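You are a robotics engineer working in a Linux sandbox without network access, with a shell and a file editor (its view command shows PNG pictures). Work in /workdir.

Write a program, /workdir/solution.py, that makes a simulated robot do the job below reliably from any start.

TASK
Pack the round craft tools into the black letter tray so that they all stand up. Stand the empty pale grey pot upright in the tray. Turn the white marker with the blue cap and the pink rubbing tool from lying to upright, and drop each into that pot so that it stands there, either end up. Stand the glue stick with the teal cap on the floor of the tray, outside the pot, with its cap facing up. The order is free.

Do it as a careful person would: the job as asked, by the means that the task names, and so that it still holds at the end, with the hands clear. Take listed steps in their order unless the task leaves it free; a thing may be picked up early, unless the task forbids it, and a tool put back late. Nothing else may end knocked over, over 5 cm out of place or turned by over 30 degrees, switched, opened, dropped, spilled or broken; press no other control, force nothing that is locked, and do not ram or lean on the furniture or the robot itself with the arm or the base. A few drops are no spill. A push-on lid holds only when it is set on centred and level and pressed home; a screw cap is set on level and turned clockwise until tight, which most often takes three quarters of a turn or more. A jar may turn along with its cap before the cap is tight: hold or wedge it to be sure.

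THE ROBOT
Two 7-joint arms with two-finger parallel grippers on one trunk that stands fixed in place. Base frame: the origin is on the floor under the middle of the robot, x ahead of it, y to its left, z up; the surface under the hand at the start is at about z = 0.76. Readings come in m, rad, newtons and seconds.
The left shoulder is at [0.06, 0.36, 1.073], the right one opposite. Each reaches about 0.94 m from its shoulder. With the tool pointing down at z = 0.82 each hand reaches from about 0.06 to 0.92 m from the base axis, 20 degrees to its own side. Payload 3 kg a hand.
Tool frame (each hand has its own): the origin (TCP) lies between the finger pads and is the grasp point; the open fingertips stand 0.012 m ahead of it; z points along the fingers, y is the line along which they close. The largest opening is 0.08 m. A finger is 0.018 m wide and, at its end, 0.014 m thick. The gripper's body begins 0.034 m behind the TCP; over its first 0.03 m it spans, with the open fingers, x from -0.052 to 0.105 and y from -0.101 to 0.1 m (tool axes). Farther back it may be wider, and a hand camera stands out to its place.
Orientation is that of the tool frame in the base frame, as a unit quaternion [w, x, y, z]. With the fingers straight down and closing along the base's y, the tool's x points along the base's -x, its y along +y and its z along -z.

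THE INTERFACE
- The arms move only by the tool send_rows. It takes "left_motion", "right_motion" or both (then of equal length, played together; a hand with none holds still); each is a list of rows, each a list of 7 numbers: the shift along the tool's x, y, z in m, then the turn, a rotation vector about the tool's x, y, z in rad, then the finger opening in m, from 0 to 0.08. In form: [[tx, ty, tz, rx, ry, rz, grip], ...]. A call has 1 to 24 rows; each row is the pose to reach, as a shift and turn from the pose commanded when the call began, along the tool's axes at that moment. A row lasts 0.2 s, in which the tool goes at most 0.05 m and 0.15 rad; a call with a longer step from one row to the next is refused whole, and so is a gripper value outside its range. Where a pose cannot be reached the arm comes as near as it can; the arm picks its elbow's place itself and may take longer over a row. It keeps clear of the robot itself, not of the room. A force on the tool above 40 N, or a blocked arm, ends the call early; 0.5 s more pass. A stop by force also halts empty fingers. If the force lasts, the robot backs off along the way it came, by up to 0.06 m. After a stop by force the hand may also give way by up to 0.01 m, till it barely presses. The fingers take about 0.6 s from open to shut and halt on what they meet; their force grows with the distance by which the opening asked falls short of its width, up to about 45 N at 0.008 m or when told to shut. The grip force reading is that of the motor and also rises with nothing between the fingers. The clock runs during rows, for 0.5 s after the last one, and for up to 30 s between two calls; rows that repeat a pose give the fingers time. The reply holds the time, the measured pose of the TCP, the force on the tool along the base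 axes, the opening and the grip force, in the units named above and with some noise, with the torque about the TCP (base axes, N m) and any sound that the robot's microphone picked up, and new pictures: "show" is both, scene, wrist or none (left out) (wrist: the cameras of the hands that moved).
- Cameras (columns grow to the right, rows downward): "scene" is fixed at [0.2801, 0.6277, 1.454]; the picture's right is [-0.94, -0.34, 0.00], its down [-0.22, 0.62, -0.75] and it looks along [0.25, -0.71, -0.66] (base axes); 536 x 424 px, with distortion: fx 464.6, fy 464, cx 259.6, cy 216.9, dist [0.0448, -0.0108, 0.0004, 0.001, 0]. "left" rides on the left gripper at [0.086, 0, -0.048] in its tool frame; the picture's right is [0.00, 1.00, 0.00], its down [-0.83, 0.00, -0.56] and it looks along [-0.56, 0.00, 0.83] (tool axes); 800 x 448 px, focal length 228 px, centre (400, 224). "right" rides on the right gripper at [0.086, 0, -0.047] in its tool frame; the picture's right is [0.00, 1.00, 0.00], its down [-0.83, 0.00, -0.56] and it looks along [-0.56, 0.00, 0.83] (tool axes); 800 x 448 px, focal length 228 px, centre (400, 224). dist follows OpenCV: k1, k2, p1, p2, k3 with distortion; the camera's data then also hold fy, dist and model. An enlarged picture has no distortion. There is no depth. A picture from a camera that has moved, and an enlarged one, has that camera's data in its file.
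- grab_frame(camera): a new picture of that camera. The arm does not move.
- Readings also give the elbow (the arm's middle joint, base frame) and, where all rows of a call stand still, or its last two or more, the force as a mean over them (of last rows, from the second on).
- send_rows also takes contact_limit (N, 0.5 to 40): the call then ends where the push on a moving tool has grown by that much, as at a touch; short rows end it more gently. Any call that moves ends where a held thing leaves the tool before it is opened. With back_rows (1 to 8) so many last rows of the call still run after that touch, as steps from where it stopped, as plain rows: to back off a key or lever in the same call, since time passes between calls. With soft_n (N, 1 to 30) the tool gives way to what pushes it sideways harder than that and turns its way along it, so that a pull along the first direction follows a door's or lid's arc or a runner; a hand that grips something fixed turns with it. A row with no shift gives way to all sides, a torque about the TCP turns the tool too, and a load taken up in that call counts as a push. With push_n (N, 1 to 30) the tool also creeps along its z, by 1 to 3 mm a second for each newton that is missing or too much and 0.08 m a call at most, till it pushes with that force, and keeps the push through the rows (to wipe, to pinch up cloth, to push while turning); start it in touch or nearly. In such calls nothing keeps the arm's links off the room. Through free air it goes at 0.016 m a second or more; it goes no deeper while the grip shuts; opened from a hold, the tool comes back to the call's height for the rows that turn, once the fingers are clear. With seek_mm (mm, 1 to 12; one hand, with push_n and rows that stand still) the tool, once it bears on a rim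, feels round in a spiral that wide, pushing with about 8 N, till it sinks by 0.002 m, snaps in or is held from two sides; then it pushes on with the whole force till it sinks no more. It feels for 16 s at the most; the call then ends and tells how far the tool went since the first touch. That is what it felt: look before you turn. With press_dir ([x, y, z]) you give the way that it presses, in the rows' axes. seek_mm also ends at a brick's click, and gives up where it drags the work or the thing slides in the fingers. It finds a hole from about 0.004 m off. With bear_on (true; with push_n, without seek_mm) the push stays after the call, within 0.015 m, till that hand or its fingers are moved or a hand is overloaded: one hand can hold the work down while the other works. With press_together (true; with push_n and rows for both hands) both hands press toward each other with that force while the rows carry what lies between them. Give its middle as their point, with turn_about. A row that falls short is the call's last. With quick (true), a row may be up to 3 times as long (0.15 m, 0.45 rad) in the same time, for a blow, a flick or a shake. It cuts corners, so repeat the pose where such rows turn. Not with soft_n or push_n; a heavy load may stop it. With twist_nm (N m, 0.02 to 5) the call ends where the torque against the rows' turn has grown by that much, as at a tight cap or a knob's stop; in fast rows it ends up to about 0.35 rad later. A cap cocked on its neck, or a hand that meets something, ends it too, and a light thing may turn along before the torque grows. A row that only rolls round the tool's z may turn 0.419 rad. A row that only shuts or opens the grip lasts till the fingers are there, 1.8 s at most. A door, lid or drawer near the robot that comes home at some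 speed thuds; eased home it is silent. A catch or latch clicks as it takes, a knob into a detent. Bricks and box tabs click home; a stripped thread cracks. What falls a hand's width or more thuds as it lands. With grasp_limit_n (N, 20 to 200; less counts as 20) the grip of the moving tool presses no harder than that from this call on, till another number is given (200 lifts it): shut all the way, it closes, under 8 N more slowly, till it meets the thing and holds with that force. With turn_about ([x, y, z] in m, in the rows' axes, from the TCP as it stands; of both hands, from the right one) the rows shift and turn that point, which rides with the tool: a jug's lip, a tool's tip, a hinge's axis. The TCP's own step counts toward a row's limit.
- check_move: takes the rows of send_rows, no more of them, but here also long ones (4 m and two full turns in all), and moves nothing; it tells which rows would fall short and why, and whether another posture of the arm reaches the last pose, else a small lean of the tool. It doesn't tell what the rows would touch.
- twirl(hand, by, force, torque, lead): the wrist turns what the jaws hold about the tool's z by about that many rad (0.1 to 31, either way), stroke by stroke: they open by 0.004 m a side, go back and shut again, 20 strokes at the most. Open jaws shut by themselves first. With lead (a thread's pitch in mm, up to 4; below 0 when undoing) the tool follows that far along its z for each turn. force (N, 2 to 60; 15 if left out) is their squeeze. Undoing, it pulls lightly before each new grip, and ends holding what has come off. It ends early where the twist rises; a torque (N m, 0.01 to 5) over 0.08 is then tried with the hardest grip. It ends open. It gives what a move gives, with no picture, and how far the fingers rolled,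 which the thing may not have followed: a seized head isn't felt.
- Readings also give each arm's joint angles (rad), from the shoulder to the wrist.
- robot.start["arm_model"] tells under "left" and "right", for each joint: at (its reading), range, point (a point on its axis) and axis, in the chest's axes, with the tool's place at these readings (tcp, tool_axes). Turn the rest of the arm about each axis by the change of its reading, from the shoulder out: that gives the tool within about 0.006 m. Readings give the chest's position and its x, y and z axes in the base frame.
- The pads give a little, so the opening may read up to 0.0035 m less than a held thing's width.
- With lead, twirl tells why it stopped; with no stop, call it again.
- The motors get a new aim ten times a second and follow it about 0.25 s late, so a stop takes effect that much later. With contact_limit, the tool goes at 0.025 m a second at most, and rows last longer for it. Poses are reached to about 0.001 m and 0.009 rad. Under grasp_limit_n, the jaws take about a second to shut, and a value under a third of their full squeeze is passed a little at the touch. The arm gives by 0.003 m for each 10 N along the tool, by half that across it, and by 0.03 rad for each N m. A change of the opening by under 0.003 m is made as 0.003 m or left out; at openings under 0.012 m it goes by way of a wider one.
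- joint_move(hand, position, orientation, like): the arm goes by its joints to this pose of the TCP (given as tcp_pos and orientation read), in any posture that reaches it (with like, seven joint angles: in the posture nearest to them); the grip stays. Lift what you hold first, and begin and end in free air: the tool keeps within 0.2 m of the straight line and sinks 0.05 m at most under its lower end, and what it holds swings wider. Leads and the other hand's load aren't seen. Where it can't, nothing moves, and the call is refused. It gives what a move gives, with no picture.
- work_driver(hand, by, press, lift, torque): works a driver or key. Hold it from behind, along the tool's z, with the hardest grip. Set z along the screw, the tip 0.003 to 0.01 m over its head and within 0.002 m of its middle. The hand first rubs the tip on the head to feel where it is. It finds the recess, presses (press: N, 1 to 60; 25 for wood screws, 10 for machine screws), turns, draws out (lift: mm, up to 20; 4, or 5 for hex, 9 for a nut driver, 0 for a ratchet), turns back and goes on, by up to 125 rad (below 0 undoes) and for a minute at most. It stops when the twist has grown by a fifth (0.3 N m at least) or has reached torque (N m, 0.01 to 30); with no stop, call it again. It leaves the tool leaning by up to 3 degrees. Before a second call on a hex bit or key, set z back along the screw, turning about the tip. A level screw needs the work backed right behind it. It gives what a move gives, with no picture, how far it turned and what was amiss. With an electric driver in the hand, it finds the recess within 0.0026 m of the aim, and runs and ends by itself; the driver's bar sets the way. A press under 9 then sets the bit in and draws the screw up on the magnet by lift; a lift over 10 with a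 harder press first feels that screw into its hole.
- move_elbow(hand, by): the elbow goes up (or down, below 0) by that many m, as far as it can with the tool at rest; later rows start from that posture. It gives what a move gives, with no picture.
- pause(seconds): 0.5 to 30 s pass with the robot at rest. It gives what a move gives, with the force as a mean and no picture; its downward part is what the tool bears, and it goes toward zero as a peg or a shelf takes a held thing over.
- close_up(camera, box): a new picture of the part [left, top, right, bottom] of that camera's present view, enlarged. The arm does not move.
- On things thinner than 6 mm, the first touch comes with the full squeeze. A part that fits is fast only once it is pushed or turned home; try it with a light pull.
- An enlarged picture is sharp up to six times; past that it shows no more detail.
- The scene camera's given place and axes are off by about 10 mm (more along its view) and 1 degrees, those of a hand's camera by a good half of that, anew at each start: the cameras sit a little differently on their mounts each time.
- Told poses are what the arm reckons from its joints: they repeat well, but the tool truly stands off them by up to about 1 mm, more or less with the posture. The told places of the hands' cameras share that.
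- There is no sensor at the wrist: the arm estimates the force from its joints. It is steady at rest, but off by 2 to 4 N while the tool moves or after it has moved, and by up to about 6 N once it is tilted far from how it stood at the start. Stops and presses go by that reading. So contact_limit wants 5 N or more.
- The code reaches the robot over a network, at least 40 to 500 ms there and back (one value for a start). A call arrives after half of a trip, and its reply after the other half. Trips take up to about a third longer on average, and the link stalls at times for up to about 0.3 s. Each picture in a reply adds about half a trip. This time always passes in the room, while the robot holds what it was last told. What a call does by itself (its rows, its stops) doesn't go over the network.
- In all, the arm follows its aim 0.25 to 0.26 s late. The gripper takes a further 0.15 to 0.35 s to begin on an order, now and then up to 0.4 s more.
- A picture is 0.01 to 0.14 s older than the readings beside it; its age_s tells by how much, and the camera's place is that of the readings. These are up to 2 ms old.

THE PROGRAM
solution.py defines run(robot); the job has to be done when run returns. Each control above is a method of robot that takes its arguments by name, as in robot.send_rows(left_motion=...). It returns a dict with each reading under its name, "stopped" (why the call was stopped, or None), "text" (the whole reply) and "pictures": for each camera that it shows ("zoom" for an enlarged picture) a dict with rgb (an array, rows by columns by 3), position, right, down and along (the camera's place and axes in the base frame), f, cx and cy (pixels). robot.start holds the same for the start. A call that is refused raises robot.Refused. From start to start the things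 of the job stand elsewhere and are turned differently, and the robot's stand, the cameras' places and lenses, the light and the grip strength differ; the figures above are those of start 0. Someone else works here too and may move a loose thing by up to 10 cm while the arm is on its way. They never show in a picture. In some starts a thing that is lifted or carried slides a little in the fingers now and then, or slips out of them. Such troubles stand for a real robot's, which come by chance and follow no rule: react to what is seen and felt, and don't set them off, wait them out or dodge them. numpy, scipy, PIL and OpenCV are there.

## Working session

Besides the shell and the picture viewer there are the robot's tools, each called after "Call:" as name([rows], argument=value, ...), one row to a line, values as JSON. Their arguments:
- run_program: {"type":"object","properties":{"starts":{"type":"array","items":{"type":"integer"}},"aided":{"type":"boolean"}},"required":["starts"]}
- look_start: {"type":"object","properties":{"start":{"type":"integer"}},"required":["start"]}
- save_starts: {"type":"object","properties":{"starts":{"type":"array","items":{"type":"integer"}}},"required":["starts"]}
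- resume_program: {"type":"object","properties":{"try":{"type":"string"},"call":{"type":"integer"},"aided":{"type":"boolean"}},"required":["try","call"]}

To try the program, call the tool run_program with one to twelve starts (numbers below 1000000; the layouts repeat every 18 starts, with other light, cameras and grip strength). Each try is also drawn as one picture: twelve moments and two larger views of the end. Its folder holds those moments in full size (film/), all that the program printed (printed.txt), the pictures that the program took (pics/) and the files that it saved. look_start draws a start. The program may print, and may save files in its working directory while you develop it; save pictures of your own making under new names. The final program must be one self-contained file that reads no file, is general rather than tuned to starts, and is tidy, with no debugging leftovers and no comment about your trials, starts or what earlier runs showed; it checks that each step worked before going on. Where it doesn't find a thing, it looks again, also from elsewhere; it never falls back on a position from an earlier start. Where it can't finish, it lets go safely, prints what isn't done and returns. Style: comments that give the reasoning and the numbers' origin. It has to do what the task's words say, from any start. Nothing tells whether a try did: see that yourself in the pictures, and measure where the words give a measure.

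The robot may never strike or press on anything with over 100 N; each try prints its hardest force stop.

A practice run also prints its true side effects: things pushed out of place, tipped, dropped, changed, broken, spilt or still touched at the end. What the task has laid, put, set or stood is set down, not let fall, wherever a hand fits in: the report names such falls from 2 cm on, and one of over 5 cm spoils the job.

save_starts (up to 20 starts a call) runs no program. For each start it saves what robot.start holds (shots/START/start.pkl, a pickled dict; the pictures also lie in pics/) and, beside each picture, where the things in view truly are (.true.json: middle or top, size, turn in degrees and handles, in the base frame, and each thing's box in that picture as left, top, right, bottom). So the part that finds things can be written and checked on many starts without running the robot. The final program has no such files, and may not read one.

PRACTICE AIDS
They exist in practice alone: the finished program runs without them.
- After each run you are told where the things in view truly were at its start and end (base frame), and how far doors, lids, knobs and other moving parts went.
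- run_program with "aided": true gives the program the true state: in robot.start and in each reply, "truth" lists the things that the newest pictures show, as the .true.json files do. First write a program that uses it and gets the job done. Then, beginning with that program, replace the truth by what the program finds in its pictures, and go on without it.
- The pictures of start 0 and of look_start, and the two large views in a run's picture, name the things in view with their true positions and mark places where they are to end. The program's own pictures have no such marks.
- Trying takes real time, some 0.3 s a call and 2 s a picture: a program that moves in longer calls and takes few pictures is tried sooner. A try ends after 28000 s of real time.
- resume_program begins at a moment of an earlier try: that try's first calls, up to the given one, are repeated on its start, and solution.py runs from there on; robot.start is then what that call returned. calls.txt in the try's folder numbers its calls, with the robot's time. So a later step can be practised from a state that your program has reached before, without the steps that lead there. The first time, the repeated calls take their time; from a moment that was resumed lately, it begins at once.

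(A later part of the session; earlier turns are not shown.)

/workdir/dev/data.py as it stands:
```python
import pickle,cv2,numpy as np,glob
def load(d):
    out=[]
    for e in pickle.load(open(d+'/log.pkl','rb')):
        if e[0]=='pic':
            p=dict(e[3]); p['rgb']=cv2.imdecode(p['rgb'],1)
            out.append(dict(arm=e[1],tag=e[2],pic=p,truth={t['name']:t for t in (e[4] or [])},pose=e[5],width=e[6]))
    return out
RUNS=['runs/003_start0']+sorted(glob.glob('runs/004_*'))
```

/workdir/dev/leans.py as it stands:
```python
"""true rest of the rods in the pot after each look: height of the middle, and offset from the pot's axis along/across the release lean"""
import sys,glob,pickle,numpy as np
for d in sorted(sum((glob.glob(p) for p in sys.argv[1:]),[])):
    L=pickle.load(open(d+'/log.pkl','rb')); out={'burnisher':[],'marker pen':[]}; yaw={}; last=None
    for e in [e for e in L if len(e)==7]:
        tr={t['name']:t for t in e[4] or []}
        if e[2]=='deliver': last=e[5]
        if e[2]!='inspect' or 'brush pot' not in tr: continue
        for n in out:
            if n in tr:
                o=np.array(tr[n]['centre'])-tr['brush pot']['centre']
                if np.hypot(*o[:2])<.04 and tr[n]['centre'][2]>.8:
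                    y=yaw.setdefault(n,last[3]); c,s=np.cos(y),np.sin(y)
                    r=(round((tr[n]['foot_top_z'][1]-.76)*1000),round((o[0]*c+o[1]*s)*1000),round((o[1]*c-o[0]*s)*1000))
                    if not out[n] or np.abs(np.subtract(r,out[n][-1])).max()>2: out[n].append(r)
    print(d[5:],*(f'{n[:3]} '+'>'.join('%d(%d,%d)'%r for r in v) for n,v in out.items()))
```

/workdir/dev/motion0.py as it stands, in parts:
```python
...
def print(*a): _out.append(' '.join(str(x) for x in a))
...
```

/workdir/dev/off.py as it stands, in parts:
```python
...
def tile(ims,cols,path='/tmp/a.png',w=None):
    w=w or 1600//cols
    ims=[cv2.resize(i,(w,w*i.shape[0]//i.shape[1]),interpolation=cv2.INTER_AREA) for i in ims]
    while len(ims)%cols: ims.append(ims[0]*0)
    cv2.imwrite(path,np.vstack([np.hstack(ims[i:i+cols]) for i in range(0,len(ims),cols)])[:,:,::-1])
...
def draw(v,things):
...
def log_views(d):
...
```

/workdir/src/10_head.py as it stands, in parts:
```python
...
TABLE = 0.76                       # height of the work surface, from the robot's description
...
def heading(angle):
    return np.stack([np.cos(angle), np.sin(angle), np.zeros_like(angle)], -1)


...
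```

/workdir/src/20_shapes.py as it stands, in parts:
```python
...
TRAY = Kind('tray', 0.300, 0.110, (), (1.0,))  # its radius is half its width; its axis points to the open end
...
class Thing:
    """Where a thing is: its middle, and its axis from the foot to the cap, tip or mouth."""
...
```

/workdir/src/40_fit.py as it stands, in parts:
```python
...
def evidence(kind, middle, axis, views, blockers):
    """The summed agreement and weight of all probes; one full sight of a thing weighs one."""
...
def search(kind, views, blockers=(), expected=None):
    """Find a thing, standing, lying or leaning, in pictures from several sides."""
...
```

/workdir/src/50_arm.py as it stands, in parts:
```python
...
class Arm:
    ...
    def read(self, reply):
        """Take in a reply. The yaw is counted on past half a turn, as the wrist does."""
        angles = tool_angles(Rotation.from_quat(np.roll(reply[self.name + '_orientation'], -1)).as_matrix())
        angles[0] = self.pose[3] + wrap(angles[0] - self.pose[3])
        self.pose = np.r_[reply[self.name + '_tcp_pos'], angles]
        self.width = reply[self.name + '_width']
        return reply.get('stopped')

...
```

Call:
run_program(starts=[109,107,100,101,77,78,81,85,86,87,88,93], aided=true)

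```text
start 109: the program ran to its end; ended at 569 s after 332 calls; force stops 1, the hardest at 40 N; side effects: none; picture: runs/014_start109/film.png
truly, at the start (base frame, m): brush pot middle [0.547, -0.004, 0.807], turned -162.0 degrees; tray top [0.462, -0.496, 0.764], turned -13.0 degrees; marker pen middle [0.456, 0.202, 0.769], turned -38.0 degrees; burnisher middle [0.769, 0.078, 0.772], turned -140.0 degrees; glue stick middle [0.416, 0.067, 0.808], turned 47.0 degrees; olive sprig transfer middle [0.79, 0.113, 0.767], its own corners [[0.79, 0.126, 0.767], [0.754, 0.097, 0.767], [0.823, 0.111, 0.767], [0.828, 0.13, 0.767]], 100% lying open; spent backing paper middle [0.762, 0.234, 0.763], its own corners [[0.734, 0.248, 0.763], [0.732, 0.222, 0.763], [0.79, 0.225, 0.763], [0.792, 0.241, 0.763]], 100% lying open; white backing board middle [0.733, 0.268, 0.761], turned -77.0 degrees; framed sign middle [0.8, 0.0, 0.767], turned -90.0 degrees; letter tray middle [0.462, -0.496, 0.792], turned -13.0 degrees; printout middle [0.801, 0.304, 0.763], its own corners [[0.741, 0.379, 0.763], [0.744, 0.227, 0.763], [0.86, 0.229, 0.763], [0.857, 0.381, 0.761]], 100% lying open; glue gun switch middle [0.685, -0.44, 0.792], slid to 0.0 (shut 0.0, open 0.008); hot glue gun middle [0.72, -0.405, 0.775], turned -90.0 degrees
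truly, at the end (base frame, m): brush pot middle [0.51, -0.44, 0.811], turned -170.0 degrees; tray top [0.462, -0.496, 0.764], turned -13.0 degrees; marker pen middle [0.497, -0.457, 0.835], turned 146.0 degrees; burnisher middle [0.518, -0.426, 0.827], turned 57.0 degrees; glue stick middle [0.467, -0.56, 0.812], turned -156.0 degrees; letter tray middle [0.462, -0.496, 0.792], turned -13.0 degrees; old wood plaque middle [0.7, 0.665, 0.766], turned -94.0 degrees
truly, parts that move: glue gun switch slides from 0 (shut) to 8 (open) mm: 0 at the start, 0 to 0 on the way, 0 at the end; glue gun trigger slides from 0 (shut) to 12 (open) mm: -0 at the start, -0 to -0 on the way, -0 at the end; loaded glue stick slides from 0 (shut) to 50 (open) mm: 0 at the start, 0 to 0 on the way, 0 at the end
All four things stand in the tray.
tries [1, 4, 3, 3] cpu 89 lean [21, 1]

start 107: the program ran to its end; ended at 383 s after 204 calls; force stops 0; side effects: none; picture: runs/014_start107/film.png
truly, at the start (base frame, m): brush pot middle [0.432, -0.023, 0.807], turned -92.0 degrees; tray top [0.39, -0.269, 0.764], turned -8.0 degrees; marker pen middle [0.383, 0.197, 0.769], turned 119.0 degrees; burnisher middle [0.719, 0.078, 0.772], turned -140.0 degrees; glue stick middle [0.511, 0.121, 0.808], turned -16.0 degrees; spent backing paper middle [0.712, 0.234, 0.763], its own corners [[0.684, 0.248, 0.763], [0.682, 0.222, 0.763], [0.74, 0.224, 0.763], [0.742, 0.24, 0.763]], 100% lying open; white backing board middle [0.683, 0.268, 0.761], turned -77.0 degrees; olive sprig transfer middle [0.74, 0.113, 0.767], its own corners [[0.74, 0.126, 0.767], [0.704, 0.097, 0.767], [0.773, 0.111, 0.767], [0.778, 0.13, 0.767]], 100% lying open; letter tray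 middle [0.39, -0.269, 0.792], turned -8.0 degrees; printout middle [0.751, 0.304, 0.763], its own corners [[0.691, 0.379, 0.763], [0.694, 0.227, 0.763], [0.81, 0.229, 0.763], [0.807, 0.381, 0.761]], 100% lying open; glue gun switch middle [0.635, -0.44, 0.792], slid to 0.0 (shut 0.0, open 0.008); glue gun trigger middle [0.67, -0.408, 0.775], slid to -0.0 (shut 0.0, open 0.012); hot glue gun middle [0.67, -0.405, 0.775], turned -90.0 degrees; lid middle [0.86, 0.4, 0.839], turned -100.0 degrees; framed sign middle [0.75, 0.0, 0.767], turned -90.0 degrees; loaded glue stick middle [0.635, -0.473, 0.776], slid to 0.0 (shut 0.0, open 0.05)
truly, at the end (base frame, m): brush pot middle [0.389, -0.2, 0.811], turned -94.0 degrees; tray top [0.39, -0.269, 0.764], turned -8.0 degrees; marker pen middle [0.405, -0.188, 0.835], turned 177.0 degrees; burnisher middle [0.369, -0.21, 0.827], turned -169.0 degrees; glue stick middle [0.4, -0.329, 0.812], turned -16.0 degrees; old wood plaque middle [0.65, 0.665, 0.766], turned -94.0 degrees
truly, parts that move: glue gun switch slides from 0 (shut) to 8 (open) mm: 0 at the start, 0 to 0 on the way, 0 at the end; glue gun trigger slides from 0 (shut) to 12 (open) mm: -0 at the start, -0 to -0 on the way, -0 at the end; loaded glue stick slides from 0 (shut) to 50 (open) mm: 0 at the start, 0 to 0 on the way, 0 at the end
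All four things stand in the tray.
tries [1, 1, 3, 1] cpu 62 lean [14, 1]

start 100: the program ran to its end; ended at 302 s after 161 calls; force stops 0; side effects: none; picture: runs/014_start100/film.png
truly, at the start (base frame, m): brush pot middle [0.442, 0.016, 0.807], turned -3.0 degrees; tray top [0.45, -0.269, 0.764], turned 8.0 degrees; marker pen middle [0.463, 0.132, 0.769], turned -8.0 degrees; burnisher middle [0.769, 0.078, 0.772], turned -140.0 degrees; glue stick middle [0.366, 0.057, 0.808], turned 60.0 degrees; letter tray middle [0.45, -0.269, 0.792], turned 8.0 degrees; glue gun switch middle [0.685, -0.44, 0.792], slid to 0.0 (shut 0.0, open 0.008); glue gun trigger middle [0.72, -0.408, 0.775], slid to -0.0 (shut 0.0, open 0.012); hot glue gun middle [0.72, -0.405, 0.775], turned -90.0 degrees; white backing board middle [0.733, 0.268, 0.761], turned -77.0 degrees; loaded glue stick middle [0.685, -0.473, 0.776], slid to 0.0 (shut 0.0, open 0.05); spent backing paper middle [0.762, 0.234, 0.763], its own corners [[0.734, 0.248, 0.763], [0.732, 0.222, 0.763], [0.79, 0.225, 0.763], [0.792, 0.241, 0.763]], 100% lying open; silicone glue mat middle [0.725, -0.42, 0.761], turned -88.0 degrees; small leaf transfer middle [0.782, -0.194, 0.76], its own corners [[0.746, -0.188, 0.76], [0.769, -0.205, 0.76], [0.796, -0.204, 0.76], [0.818, -0.186, 0.76]], 100% lying open; printout middle [0.801, 0.304, 0.763], its own corners [[0.741, 0.379, 0.763], [0.744, 0.227, 0.763], [0.86, 0.229, 0.763], [0.857, 0.381, 0.761]], 100% lying open; lid middle [0.91, 0.4, 0.839], turned -100.0 degrees
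truly, at the end (base frame, m): brush pot middle [0.475, -0.191, 0.811], turned -6.0 degrees; tray top [0.45, -0.269, 0.764], turned 8.0 degrees; marker pen middle [0.496, -0.184, 0.835], turned 109.0 degrees; burnisher middle [0.46, -0.201, 0.827], turned -158.0 degrees; glue stick middle [0.466, -0.324, 0.812], turned 61.0 degrees; old wood plaque middle [0.7, 0.665, 0.766], turned -94.0 degrees
truly, parts that move: glue gun switch slides from 0 (shut) to 8 (open) mm: 0 at the start, 0 to 0 on the way, 0 at the end; glue gun trigger slides from 0 (shut) to 12 (open) mm: -0 at the start, -0 to -0 on the way, -0 at the end; loaded glue stick slides from 0 (shut) to 50 (open) mm: 0 at the start, 0 to 0 on the way, 0 at the end
All four things stand in the tray.
tries [1, 1, 1, 1] cpu 51 lean [19, 1]

start 101: the program ran to its end; ended at 333 s after 177 calls; force stops 0; side effects: none; picture: runs/014_start101/film.png
truly, at the start (base frame, m): brush pot middle [0.63, 0.012, 0.807], turned 176.0 degrees; tray top [0.523, -0.246, 0.764], turned -30.0 degrees; marker pen middle [0.574, 0.181, 0.769], turned -140.0 degrees; burnisher middle [0.819, 0.128, 0.772], turned -140.0 degrees; glue stick middle [0.487, 0.008, 0.808], turned -75.0 degrees; glue gun switch middle [0.735, -0.39, 0.792], slid to 0.0 (shut 0.0, open 0.008); letter tray middle [0.523, -0.246, 0.792], turned -30.0 degrees; hot glue gun middle [0.77, -0.355, 0.775], turned -90.0 degrees; loaded glue stick middle [0.735, -0.423, 0.776], slid to 0.0 (shut 0.0, open 0.05); glue gun trigger middle [0.77, -0.358, 0.775], slid to -0.0 (shut 0.0, open 0.012); silicone glue mat middle [0.775, -0.37, 0.761], turned -88.0 degrees
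truly, at the end (base frame, m): brush pot middle [0.53, -0.164, 0.811], turned -178.0 degrees; tray top [0.523, -0.246, 0.764], turned -30.0 degrees; marker pen middle [0.544, -0.173, 0.835], turned -116.0 degrees; burnisher middle [0.525, -0.164, 0.814], turned -126.0 degrees; glue stick middle [0.61, -0.201, 0.812], turned -120.0 degrees
truly, parts that move: glue gun switch slides from 0 (shut) to 8 (open) mm: 0 at the start, 0 to 0 on the way, 0 at the end; loaded glue stick slides from 0 (shut) to 50 (open) mm: 0 at the start, 0 to 0 on the way, 0 at the end; glue gun trigger slides from 0 (shut) to 12 (open) mm: -0 at the start, -0 to -0 on the way, -0 at the end
All four things stand in the tray.
tries [2, 1, 1, 1] cpu 64 lean [28, 1]

start 77: the program ran to its end; ended at 339 s after 179 calls; force stops 0; side effects: none; picture: runs/014_start77/film.png
truly, at the start (base frame, m): brush pot middle [0.589, 0.035, 0.807], turned -164.0 degrees; tray top [0.456, -0.209, 0.764], turned 92.0 degrees; marker pen middle [0.392, 0.038, 0.769], turned -112.0 degrees; burnisher middle [0.769, 0.078, 0.772], turned -140.0 degrees; glue stick middle [0.505, 0.017, 0.808], turned -97.0 degrees; letter tray middle [0.456, -0.209, 0.792], turned 92.0 degrees; white backing board middle [0.733, 0.268, 0.761], turned -77.0 degrees; spent backing paper middle [0.762, 0.234, 0.763], its own corners [[0.734, 0.248, 0.763], [0.732, 0.222, 0.763], [0.79, 0.225, 0.763], [0.792, 0.241, 0.763]], 100% lying open; glue gun switch middle [0.685, -0.44, 0.792], slid to 0.0 (shut 0.0, open 0.008); olive sprig transfer middle [0.79, 0.113, 0.767], its own corners [[0.79, 0.126, 0.767], [0.754, 0.097, 0.767], [0.823, 0.111, 0.767], [0.828, 0.13, 0.767]], 100% lying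 open
truly, at the end (base frame, m): brush pot middle [0.53, -0.219, 0.811], turned -166.0 degrees; tray top [0.456, -0.209, 0.764], turned 92.0 degrees; marker pen middle [0.536, -0.198, 0.835], turned -71.0 degrees; burnisher middle [0.513, -0.234, 0.826], turned -125.0 degrees; glue stick middle [0.411, -0.19, 0.812], turned -97.0 degrees
truly, parts that move: glue gun switch slides from 0 (shut) to 8 (open) mm: 0 at the start, 0 to 0 on the way, 0 at the end; glue gun trigger slides from 0 (shut) to 12 (open) mm: -0 at the start, -0 to -0 on the way, -0 at the end; loaded glue stick slides from 0 (shut) to 50 (open) mm: 0 at the start, 0 to 0 on the way, 0 at the end
All four things stand in the tray.
tries [1, 1, 2, 1] cpu 59 lean [15, 2]

start 78: the program ran to its end; ended at 430 s after 204 calls; force stops 0; side effects: none; picture: runs/014_start78/film.png
truly, at the start (base frame, m): brush pot middle [0.485, 0.033, 0.807], turned -106.0 degrees; tray top [0.415, -0.327, 0.764], turned 149.0 degrees; marker pen middle [0.432, 0.294, 0.769], turned -64.0 degrees; burnisher middle [0.719, 0.128, 0.772], turned -140.0 degrees; glue stick middle [0.307, 0.055, 0.808], turned -90.0 degrees; letter tray middle [0.415, -0.327, 0.792], turned 149.0 degrees; glue gun switch middle [0.635, -0.39, 0.792], slid to 0.0 (shut 0.0, open 0.008); small leaf transfer middle [0.732, -0.144, 0.76], its own corners [[0.696, -0.139, 0.76], [0.719, -0.155, 0.76], [0.746, -0.154, 0.76], [0.768, -0.136, 0.76]], 100% lying open; glue gun trigger middle [0.67, -0.358, 0.775], slid to -0.0 (shut 0.0, open 0.012); hot glue gun middle [0.67, -0.355, 0.775], turned -90.0 degrees; silicone glue mat middle [0.675, -0.37, 0.761], turned -88.0 degrees; loaded glue stick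 middle [0.635, -0.423, 0.776], slid to 0.0 (shut 0.0, open 0.05); large leaf transfer middle [0.786, -0.165, 0.76], its own corners [[0.769, -0.14, 0.76], [0.754, -0.165, 0.76], [0.801, -0.192, 0.76], [0.82, -0.167, 0.76]], 100% lying open; white backing board middle [0.683, 0.318, 0.761], turned -77.0 degrees; spent backing paper middle [0.712, 0.284, 0.763], its own corners [[0.684, 0.298, 0.763], [0.682, 0.272, 0.763], [0.74, 0.274, 0.763], [0.742, 0.29, 0.763]], 100% lying open
truly, at the end (base frame, m): brush pot middle [0.456, -0.271, 0.811], turned -108.0 degrees; tray top [0.415, -0.327, 0.764], turned 149.0 degrees; marker pen middle [0.432, -0.266, 0.836], turned -137.0 degrees; burnisher middle [0.442, -0.283, 0.828], turned -162.0 degrees; glue stick middle [0.409, -0.209, 0.812], turned -100.0 degrees; old wood plaque middle [0.65, 0.715, 0.766], turned -94.0 degrees; bare wood plaque middle [0.66, 0.52, 0.766], turned -87.0 degrees
truly, parts that move: glue gun switch slides from 0 (shut) to 8 (open) mm: 0 at the start, 0 to 0 on the way, 0 at the end; glue gun trigger slides from 0 (shut) to 12 (open) mm: -0 at the start, -0 to -0 on the way, -0 at the end; loaded glue stick slides from 0 (shut) to 50 (open) mm: 0 at the start, 0 to 0 on the way, 0 at the end
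All four things stand in the tray.
tries [1, 1, 1, 2] cpu 65 lean [15, 11]

start 81: the program ran to its end; ended at 308 s after 160 calls; force stops 0; side effects: none; picture: runs/014_start81/film.png
truly, at the start (base frame, m): brush pot middle [0.399, -0.061, 0.807], turned 40.0 degrees; tray top [0.449, -0.316, 0.764], turned 90.0 degrees; marker pen middle [0.449, 0.042, 0.769], turned 161.0 degrees; burnisher middle [0.769, 0.028, 0.772], turned -140.0 degrees; glue stick middle [0.368, 0.128, 0.808], turned 58.0 degrees; glue gun switch middle [0.685, -0.49, 0.792], slid to 0.0 (shut 0.0, open 0.008); letter tray middle [0.449, -0.316, 0.792], turned 90.0 degrees; hot glue gun middle [0.72, -0.455, 0.775], turned -90.0 degrees; glue gun trigger middle [0.72, -0.458, 0.775], slid to -0.0 (shut 0.0, open 0.012); loaded glue stick middle [0.685, -0.523, 0.776], slid to 0.0 (shut 0.0, open 0.05); white backing board middle [0.733, 0.218, 0.761], turned -77.0 degrees; spent backing paper middle [0.762, 0.184, 0.763], its own corners [[0.734, 0.198, 0.763], [0.732, 0.172, 0.763], [0.79, 0.174, 0.763], [0.792, 0.19, 0.763]], 100% lying open; silicone glue mat middle [0.725, -0.47, 0.761], turned -88.0 degrees; olive sprig transfer middle [0.79, 0.063, 0.767], its own corners [[0.79, 0.076, 0.767], [0.754, 0.047, 0.767], [0.823, 0.061, 0.767], [0.828, 0.08, 0.767]], 100% lying open; small leaf transfer middle [0.782, -0.244, 0.76], its own corners [[0.746, -0.239, 0.76], [0.769, -0.255, 0.76], [0.796, -0.254, 0.76], [0.818, -0.236, 0.76]], 100% lying open; printout middle [0.801, 0.254, 0.763], its own corners [[0.741, 0.329, 0.763], [0.744, 0.177, 0.763], [0.86, 0.179, 0.763], [0.857, 0.331, 0.761]], 100% lying open
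truly, at the end (base frame, m): brush pot middle [0.449, -0.291, 0.811], turned 25.0 degrees; tray top [0.449, -0.316, 0.764], turned 90.0 degrees; marker pen middle [0.469, -0.285, 0.835], turned 103.0 degrees; burnisher middle [0.435, -0.297, 0.827], turned -174.0 degrees; glue stick middle [0.53, -0.356, 0.812], turned 58.0 degrees
truly, parts that move: glue gun switch slides from 0 (shut) to 8 (open) mm: 0 at the start, 0 to 0 on the way, 0 at the end; glue gun trigger slides from 0 (shut) to 12 (open) mm: -0 at the start, -0 to -0 on the way, -0 at the end; loaded glue stick slides from 0 (shut) to 50 (open) mm: 0 at the start, 0 to 0 on the way, 0 at the end
All four things stand in the tray.
tries [1, 1, 1, 1] cpu 52 lean [21, 1]

start 85: the program ran to its end; ended at 334 s after 175 calls; force stops 0; side effects: none; picture: runs/014_start85/film.png
truly, at the start (base frame, m): brush pot middle [0.599, -0.004, 0.807], turned -153.0 degrees; tray top [0.476, -0.262, 0.764], turned -25.0 degrees; marker pen middle [0.468, 0.039, 0.769], turned -69.0 degrees; burnisher middle [0.769, 0.078, 0.772], turned -140.0 degrees; glue stick middle [0.375, 0.031, 0.808], turned 44.0 degrees; letter tray middle [0.476, -0.262, 0.792], turned -25.0 degrees; white backing board middle [0.733, 0.268, 0.761], turned -77.0 degrees; spent backing paper middle [0.762, 0.234, 0.763], its own corners [[0.734, 0.248, 0.763], [0.732, 0.222, 0.763], [0.79, 0.225, 0.763], [0.792, 0.241, 0.763]], 100% lying open; olive sprig transfer middle [0.79, 0.113, 0.767], its own corners [[0.79, 0.126, 0.767], [0.754, 0.097, 0.767], [0.823, 0.111, 0.767], [0.828, 0.13, 0.767]], 100% lying open; glue gun switch middle [0.685, -0.44, 0.792], slid to 0.0 (shut 0.0, open 0.008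)
truly, at the end (base frame, m): brush pot middle [0.534, -0.209, 0.811], turned -153.0 degrees; tray top [0.476, -0.262, 0.764], turned -25.0 degrees; marker pen middle [0.536, -0.189, 0.835], turned 164.0 degrees; burnisher middle [0.52, -0.229, 0.825], turned -121.0 degrees; glue stick middle [0.44, -0.287, 0.812], turned 44.0 degrees; old wood plaque middle [0.7, 0.665, 0.766], turned -94.0 degrees
truly, parts that move: glue gun switch slides from 0 (shut) to 8 (open) mm: 0 at the start, 0 to 0 on the way, 0 at the end; glue gun trigger slides from 0 (shut) to 12 (open) mm: -0 at the start, -0 to -0 on the way, -0 at the end; loaded glue stick slides from 0 (shut) to 50 (open) mm: 0 at the start, 0 to 0 on the way, 0 at the end
All four things stand in the tray.
tries [1, 1, 2, 1] cpu 58 lean [16, 2]

start 86: the program ran to its end; ended at 323 s after 180 calls; force stops 0; side effects: none; picture: runs/014_start86/film.png
truly, at the start (base frame, m): brush pot middle [0.548, 0.026, 0.807], turned -123.0 degrees; tray top [0.53, -0.273, 0.764], turned -180.0 degrees; marker pen middle [0.505, 0.37, 0.769], turned -175.0 degrees; burnisher middle [0.769, 0.128, 0.772], turned -140.0 degrees; glue stick middle [0.577, 0.144, 0.808], turned -30.0 degrees; letter tray middle [0.53, -0.273, 0.792], turned -180.0 degrees; white backing board middle [0.733, 0.318, 0.761], turned -77.0 degrees; spent backing paper middle [0.762, 0.284, 0.763], its own corners [[0.734, 0.298, 0.763], [0.732, 0.272, 0.763], [0.79, 0.274, 0.763], [0.792, 0.29, 0.763]], 100% lying open; glue gun switch middle [0.685, -0.39, 0.792], slid to 0.0 (shut 0.0, open 0.008); small leaf transfer middle [0.782, -0.144, 0.76], its own corners [[0.746, -0.139, 0.76], [0.769, -0.155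, 0.76], [0.796, -0.154, 0.76], [0.818, -0.136, 0.76]], 100% lying open; glue gun trigger middle [0.72, -0.358, 0.775], slid to -0.0 (shut 0.0, open 0.012)
truly, at the end (base frame, m): brush pot middle [0.54, -0.208, 0.811], turned -120.0 degrees; tray top [0.53, -0.273, 0.764], turned -180.0 degrees; marker pen middle [0.527, -0.215, 0.833], turned -124.0 degrees; burnisher middle [0.542, -0.231, 0.825], turned -101.0 degrees; glue stick middle [0.553, -0.334, 0.812], turned -30.0 degrees
truly, parts that move: glue gun switch slides from 0 (shut) to 8 (open) mm: 0 at the start, 0 to 0 on the way, 0 at the end; glue gun trigger slides from 0 (shut) to 12 (open) mm: -0 at the start, -0 to -0 on the way, -0 at the end; loaded glue stick slides from 0 (shut) to 50 (open) mm: 0 at the start, 0 to 0 on the way, 0 at the end
All four things stand in the tray.
tries [2, 1, 1, 1] cpu 56 lean [20, 23]

start 87: the program ran to its end; ended at 469 s after 240 calls; force stops 0; side effects: none; picture: runs/014_start87/film.png
truly, at the start (base frame, m): brush pot middle [0.597, -0.047, 0.807], turned -129.0 degrees; tray top [0.476, -0.318, 0.764], turned -95.0 degrees; marker pen middle [0.477, 0.297, 0.769], turned 0.0 degrees; burnisher middle [0.769, 0.078, 0.772], turned -140.0 degrees; glue stick middle [0.462, -0.164, 0.808], turned -79.0 degrees; letter tray middle [0.476, -0.318, 0.792], turned -95.0 degrees; glue gun switch middle [0.685, -0.44, 0.792], slid to 0.0 (shut 0.0, open 0.008); hot glue gun middle [0.72, -0.405, 0.775], turned -90.0 degrees; glue gun trigger middle [0.72, -0.408, 0.775], slid to -0.0 (shut 0.0, open 0.012); white backing board middle [0.733, 0.268, 0.761], turned -77.0 degrees; spent backing paper middle [0.762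, 0.234, 0.763], its own corners [[0.734, 0.248, 0.763], [0.732, 0.222, 0.763], [0.79, 0.224, 0.763], [0.792, 0.24, 0.763]], 100% lying open; loaded glue stick middle [0.685, -0.473, 0.776], slid to 0.0 (shut 0.0, open 0.05); olive sprig transfer middle [0.79, 0.113, 0.767], its own corners [[0.79, 0.126, 0.767], [0.754, 0.097, 0.767], [0.823, 0.111, 0.767], [0.828, 0.13, 0.767]], 100% lying open; silicone glue mat middle [0.725, -0.42, 0.761], turned -88.0 degrees
truly, at the end (base frame, m): brush pot middle [0.503, -0.296, 0.811], turned -135.0 degrees; tray top [0.476, -0.318, 0.764], turned -95.0 degrees; marker pen middle [0.494, -0.283, 0.833], turned -26.0 degrees; burnisher middle [0.501, -0.316, 0.827], turned -109.0 degrees; glue stick middle [0.404, -0.345, 0.812], turned 11.0 degrees
truly, parts that move: glue gun switch slides from 0 (shut) to 8 (open) mm: 0 at the start, 0 to 0 on the way, 0 at the end; glue gun trigger slides from 0 (shut) to 12 (open) mm: -0 at the start, -0 to -0 on the way, -0 at the end; loaded glue stick slides from 0 (shut) to 50 (open) mm: 0 at the start, 0 to 0 on the way, 0 at the end
All four things stand in the tray.
tries [1, 1, 4, 1] cpu 65 lean [8, 21]

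start 88: the program ran to its end; ended at 297 s after 158 calls; force stops 0; side effects: none; picture: runs/014_start88/film.png
truly, at the start (base frame, m): brush pot middle [0.629, 0.143, 0.807], turned 140.0 degrees; tray top [0.524, -0.311, 0.764], turned 179.0 degrees; marker pen middle [0.53, 0.4, 0.769], turned -56.0 degrees; burnisher middle [0.819, 0.128, 0.772], turned -140.0 degrees; glue stick middle [0.544, 0.063, 0.808], turned 86.0 degrees; letter tray middle [0.524, -0.311, 0.792], turned 179.0 degrees; white backing board middle [0.783, 0.318, 0.761], turned -77.0 degrees; spent backing paper middle [0.812, 0.284, 0.763], its own corners [[0.784, 0.298, 0.763], [0.782, 0.272, 0.763], [0.84, 0.275, 0.763], [0.842, 0.291, 0.763]], 100% lying open; glue gun switch middle [0.735, -0.39, 0.792], slid to 0.0 (shut 0.0, open 0.008); bare wood plaque middle [0.76, 0.52, 0.766], turned -87.0 degrees
truly, at the end (base frame, m): brush pot middle [0.51, -0.245, 0.811], turned 146.0 degrees; tray top [0.524, -0.311, 0.764], turned 179.0 degrees; marker pen middle [0.493, -0.234, 0.835], turned -131.0 degrees; burnisher middle [0.5, -0.263, 0.826], turned -137.0 degrees; glue stick middle [0.586, -0.209, 0.812], turned 111.0 degrees
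truly, parts that move: glue gun switch slides from 0 (shut) to 8 (open) mm: 0 at the start, 0 to 0 on the way, 0 at the end; glue gun trigger slides from 0 (shut) to 12 (open) mm: -0 at the start, -0 to -0 on the way, -0 at the end; loaded glue stick slides from 0 (shut) to 50 (open) mm: 0 at the start, 0 to 0 on the way, 0 at the end
All four things stand in the tray.
tries [1, 1, 1, 1] cpu 51 lean [12, 1]

start 93: the program ran to its end; ended at 308 s after 179 calls; force stops 0; side effects: none; picture: runs/014_start93/film.png
truly, at the start (base frame, m): brush pot middle [0.465, 0.043, 0.807], turned 100.0 degrees; tray top [0.445, -0.373, 0.764], turned -165.0 degrees; marker pen middle [0.431, 0.364, 0.769], turned 50.0 degrees; burnisher middle [0.769, 0.078, 0.772], turned -140.0 degrees; glue stick middle [0.381, 0.12, 0.808], turned 152.0 degrees; letter tray middle [0.445, -0.373, 0.792], turned -165.0 degrees; glue gun switch middle [0.685, -0.44, 0.792], slid to 0.0 (shut 0.0, open 0.008); white backing board middle [0.733, 0.268, 0.761], turned -77.0 degrees; spent backing paper middle [0.762, 0.234, 0.763], its own corners [[0.734, 0.248, 0.763], [0.732, 0.222, 0.763], [0.79, 0.225, 0.763], [0.792, 0.241, 0.763]], 100% lying open; hot glue gun middle [0.72, -0.405, 0.775], turned -90.0 degrees; glue gun trigger middle [0.72, -0.408, 0.775], slid to -0.0 (shut 0.0, open 0.012); loaded glue stick middle [0.685, -0.473, 0.776], slid to 0.0 (shut 0.0, open 0.05); olive sprig transfer middle [0.79, 0.113, 0.767], its own corners [[0.79, 0.126, 0.767], [0.754, 0.097, 0.767], [0.823, 0.111, 0.767], [0.828, 0.13, 0.767]], 100% lying open; silicone glue mat middle [0.725, -0.42, 0.761], turned -88.0 degrees; small leaf transfer middle [0.782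, -0.194, 0.76], its own corners [[0.746, -0.188, 0.76], [0.769, -0.205, 0.76], [0.796, -0.204, 0.76], [0.818, -0.186, 0.76]], 100% lying open; printout middle [0.801, 0.304, 0.763], its own corners [[0.741, 0.379, 0.763], [0.744, 0.227, 0.763], [0.86, 0.229, 0.763], [0.857, 0.381, 0.761]], 100% lying open
truly, at the end (base frame, m): brush pot middle [0.44, -0.301, 0.811], turned 67.0 degrees; tray top [0.445, -0.373, 0.764], turned -165.0 degrees; marker pen middle [0.455, -0.309, 0.833], turned -56.0 degrees; burnisher middle [0.429, -0.32, 0.826], turned -139.0 degrees; glue stick middle [0.465, -0.425, 0.812], turned 153.0 degrees; old wood plaque middle [0.7, 0.665, 0.766], turned -94.0 degrees
truly, parts that move: glue gun switch slides from 0 (shut) to 8 (open) mm: 0 at the start, 0 to 0 on the way, 0 at the end; glue gun trigger slides from 0 (shut) to 12 (open) mm: -0 at the start, -0 to -0 on the way, -0 at the end; loaded glue stick slides from 0 (shut) to 50 (open) mm: 0 at the start, 0 to 0 on the way, 0 at the end
All four things stand in the tray.
tries [1, 1, 2, 1] cpu 55 lean [23, 20]
```

```bash
cd /workdir && python dev/leans.py 'runs/014*'; python dev/brief.py runs/014_start109 runs/014_start101; grep "rub \|carry" runs/014_start101/out.txt | tr -s ' ' | cut -c1-150 | sed -n 6,16p;  grep -h "passed its limit" -B2 -A2 runs/014*/out.txt | tr -s ' ' | cut -c1-200
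```

```text
014_start100 bur 127(18,1) mar 143(1,-22)
014_start101 bur 108(4,-4) mar 143(1,17)
014_start107 bur 127(22,4) mar 143(2,-20)
014_start109 bur 128(16,0) mar 143(3,21)
014_start77 bur 126(22,5) mar 143(5,-21)
014_start78 bur 129(18,-2) mar 144(13,-20)
014_start81 bur 128(15,-2) mar 143(1,-21)
014_start85 bur 126(25,5) mar 143(3,-20)
014_start86 bur 126(22,8) mar 141(13,7)
014_start87 bur 127(20,3) mar 141(16,1)
014_start88 bur 126(20,6) mar 143(4,-20)
014_start93 bur 126(21,6) mar 141(17,-4)
== runs/014_start109
 34.0 #9 search tra [.462 -.502 .76] tilt 90 yaw -103 sc .39 ERR [0 -6] tilt 0 z [.76, .825] seen False
 34.0 CHOOSE pot ('right', ([.56 , -.04 , .842, .349, . , .]), .029, .0)
 101.7 ASIDE rubbing tool 4.6 s ('left', ([.749, .068, .783, -2.455, .562, -.]), .034, .05)
 127.8 grip .01 None
 134.5 SLIP
 149.6 CHOOSE rubbing tool ('right', ([.496, -.123, .775, -1.659, .633, .]), .034, .05)
 181.7 SLIP
 193.6 CHOOSE rubbing tool ('right', ([.537, -.188, .774, .772, .655, .]), .034, .05)
 213.3 PICK FAILED
 224.2 CHOOSE rubbing tool ('right', ([.537, -.188, .776, .781, .615, -.]), .034, .05)
 270.5 CHOOSE marker ('right', ([.42 , .23 , .776, 2.481, .662, .]), .042, .05)
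 292.7 SLIP
 310.9 CHOOSE marker ('right', ([.42 , .233, .776, 2.455, .645, -.]), .042, .05)
 338.2 SLIP
 354.4 CHOOSE marker ('right', ([.428, .184, .778, 2.522, .629, .]), .042, .05)
 412.4 CHOOSE glue stick ('right', ([.416, .067, .843, 1.571, -.925, .]), .048, .05)
 437.2 #78 inhand d [. -. .] .0 glu [.416 .069 .839] tilt 0 yaw 163 sc .27 ERR [0 2 1] tilt 0 z [.789, .886]
 440.5 SLIP
 456.2 CHOOSE glue stick ('right', ([.473, -.019, .843, 1.571, -.785, .]), .048, .2)
 477.8 SLIP
 491.5 CHOOSE glue stick ('right', ([.474, -.108, .777, -1.535, .634, .]), .048, .05)
 556.0 #102 search mar [.498 -.456 .834] tilt 179 yaw -67 sc .41 ERR [1 1 -1] tilt 90 z [.768, .903] seen 4
== runs/014_start101
 34.6 CHOOSE pot ('left', ([.629, -.026, .841, -. , . , .]), .029, .0)
 71.6 #11 track GONE was .08/.85
 71.6 PICK FAILED
 85.8 CHOOSE pot ('left', ([.589, -. , .841, .175, . , .]), .029, .0)
 136.9 CHOOSE rubbing tool ('left', ([.799, .118, .782, -2.456, .565, -.]), .034, .05)
 189.4 CHOOSE marker ('left', ([.54 , .154, .776, -2.449, .649, -.]), .042, .05)
 250.8 CHOOSE glue stick ('right', ([.487, .009, .841, 3.665, -.925, .]), .048, .05)
 158.9 #28 inhand d [-0. 0. -0.] 0.0 rub [0.816 0.132 0.801] tilt 85 yaw -141 sc 0.48 ERR [-3 5 -1] tilt 3 z [0.794, 0.811]
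 158.9 carry 29 top 0.967 goal [ 0.527 -0.168 0.862 -2.356 -0.75 0. ]
 166.5 #29 inhand d [ 0. -0. 0.] 0.0 rub [ 0.524 -0.17 0.943] tilt 10 yaw -136 sc 0.46 ERR [-4 4 -2] tilt 78 z [0.884, 1.005]
 189.4 #33 search rub [ 0.529 -0.162 0.813] tilt 40 yaw -124 sc 0.64 ERR [ 4 2 -1] tilt 121 z [0.76, 0.868] seen 4
 189.4 #33 potsearch rub [ 0.526 -0.165 0.816] tilt 33 yaw -125 sc 0.55 ERR [ 1 -1 2] tilt 121 z [0.76, 0.868] seen 4
 215.7 carry 29 top 0.997 goal [ 0.546 -0.173 0.886 -2.094 -0.855 0. ]
 250.8 #42 search rub [ 0.526 -0.168 0.815] tilt 30 yaw -131 sc 0.58 ERR [ 1 -4 1] tilt 121 z [0.76, 0.868] seen 4
 250.8 #42 potsearch rub [ 0.526 -0.168 0.816] tilt 31 yaw -129 sc 0.57 ERR [ 1 -4 2] tilt 121 z [0.76, 0.868] seen 4
 278.9 carry 19 top 0.931 goal [ 0.61 -0.2 0.845 2.88 -0.925 0. ]
 322.1 #55 search rub [ 0.527 -0.167 0.813] tilt 30 yaw -129 sc 0.57 ERR [ 2 -3 -1] tilt 121 z [0.76, 0.868] seen 4
 322.1 #55 potsearch rub [ 0.525 -0.168 0.817] tilt 28 yaw -128 sc 0.54 ERR [ 0 -4 3] tilt 121 z [0.76, 0.868] seen 4
 206.3 #36 track rub [ 0.522 -0.203 0.766] tilt 91 yaw 44 sc 0.61 ERR [ 1 1 -5] tilt 90 z [0.76, 0.781] was 0.89/1.00
 208.8 #37 track rub [ 0.52 -0.204 0.766] tilt 91 yaw 44 sc 0.62 ERR [-1 0 -5] tilt 90 z [0.76, 0.781] was 0.89/1.00
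 212.3 grip 0.0092 stopped in row 1 (right hand): the force on the tool passed its limit at 40 N (the readings are from after the stop); the commanded pose is now the measured one
 213.3 PICK FAILED
 224.2 #41 search rub [ 0.521 -0.203 0.766] tilt 88 yaw 45 sc 0.77 ERR [ 1 0 -5] tilt 90 z [0.76, 0.781] seen 4
```

```bash
cd /workdir && for k in tra pot rub mar glu; do echo -n "$k: "; grep -H "#9 search $k" runs/0[01]*/out.txt | tr -s ' ' | sed 's/.*start\([0-9]*\).*sc \([-0-9.]*\) ERR \[ *\([^]]*\)\].*/\2 \1 [\3]/' | grep -v out.txt | sort -n | head -9 | tr '\n' ';'; echo; done
cat > /tmp/t.py <<'E'
exec(open('dev/off.py').read())
V=log_views('runs/014_start109')[:10]; t=search(TRAY,V); tr={}
for v in V: tr.update(v.truth)
q=tr['letter tray']; true=Thing(TRAY,np.r_[q['centre'][:2],TABLE],heading(np.radians(q['yaw']-90.)))
for x in (t,true): print([tuple(np.round(np.ravel(evidence(TRAY,x.middle,x.axis,[v],())),2).tolist()) for v in V])
tile([draw(v,[t]) for v in V[5:9]],2,w=700)
E
python /tmp/t.py
```

```text
tra: 0.31 91 [-2 0];0.37 19 [3 -5];0.37 55 [0 -1];0.39 109 [0 -6];0.39 73 [2 -4];0.53 77 [1 1];0.55 23 [-1 1];0.55 59 [1 0];0.56 18 [3 0];
pot: 0.56 62 [0 -2 1];0.57 58 [-1 0 0];0.59 18 [1 -1 -1];0.59 24 [-1 -2 0];0.60 80 [0 0 1];0.61 107 [1 -1 0];0.61 25 [-1 0 1];0.61 53 [1 0 0];0.61 84 [-1 0 0];
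rub: 0.76 62 [-3 4 0];0.77 18 [-1 4 -2];0.77 25 [-3 5 1];0.78 58 [-3 6 -1];0.80 27 [-2 3 -1];0.80 53 [-2 5 -2];0.80 79 [-4 3 -1];0.80 91 [-2 5 -2];0.81 100 [-3 4 1];
mar: 0.63 88 [1 2 -1];0.64 62 [2 -1 1];0.64 80 [1 0 0];0.65 44 [2 1 1];0.66 84 [-2 0 0];0.67 26 [1 0 0];0.67 47 [1 -1 -1];0.68 20 [1 -1 -1];0.68 24 [0 -1 -1];
glu: 0.61 58 [-1 1 2];0.61 62 [0 0 2];0.62 100 [0 -1 1];0.62 18 [1 1 0];0.62 46 [0 0 2];0.62 82 [0 0 1];0.63 27 [0 -1 0];0.63 80 [-1 2 1];0.63 85 [0 -1 1];
[(0.0, 0.0), (0.0, 0.0), (0.0, 0.0), (0.0, 0.0), (0.0, 0.0), (0.5, 0.9), (0.13, 0.16), (-0.0, 0.0), (0.14, 0.37), (0.02, 0.05)]
[(0.0, 0.0), (0.0, 0.0), (0.0, 0.0), (0.0, 0.0), (0.0, 0.0), (0.46, 0.91), (0.11, 0.17), (0.01, 0.01), (0.02, 0.38), (0.02, 0.05)]
```

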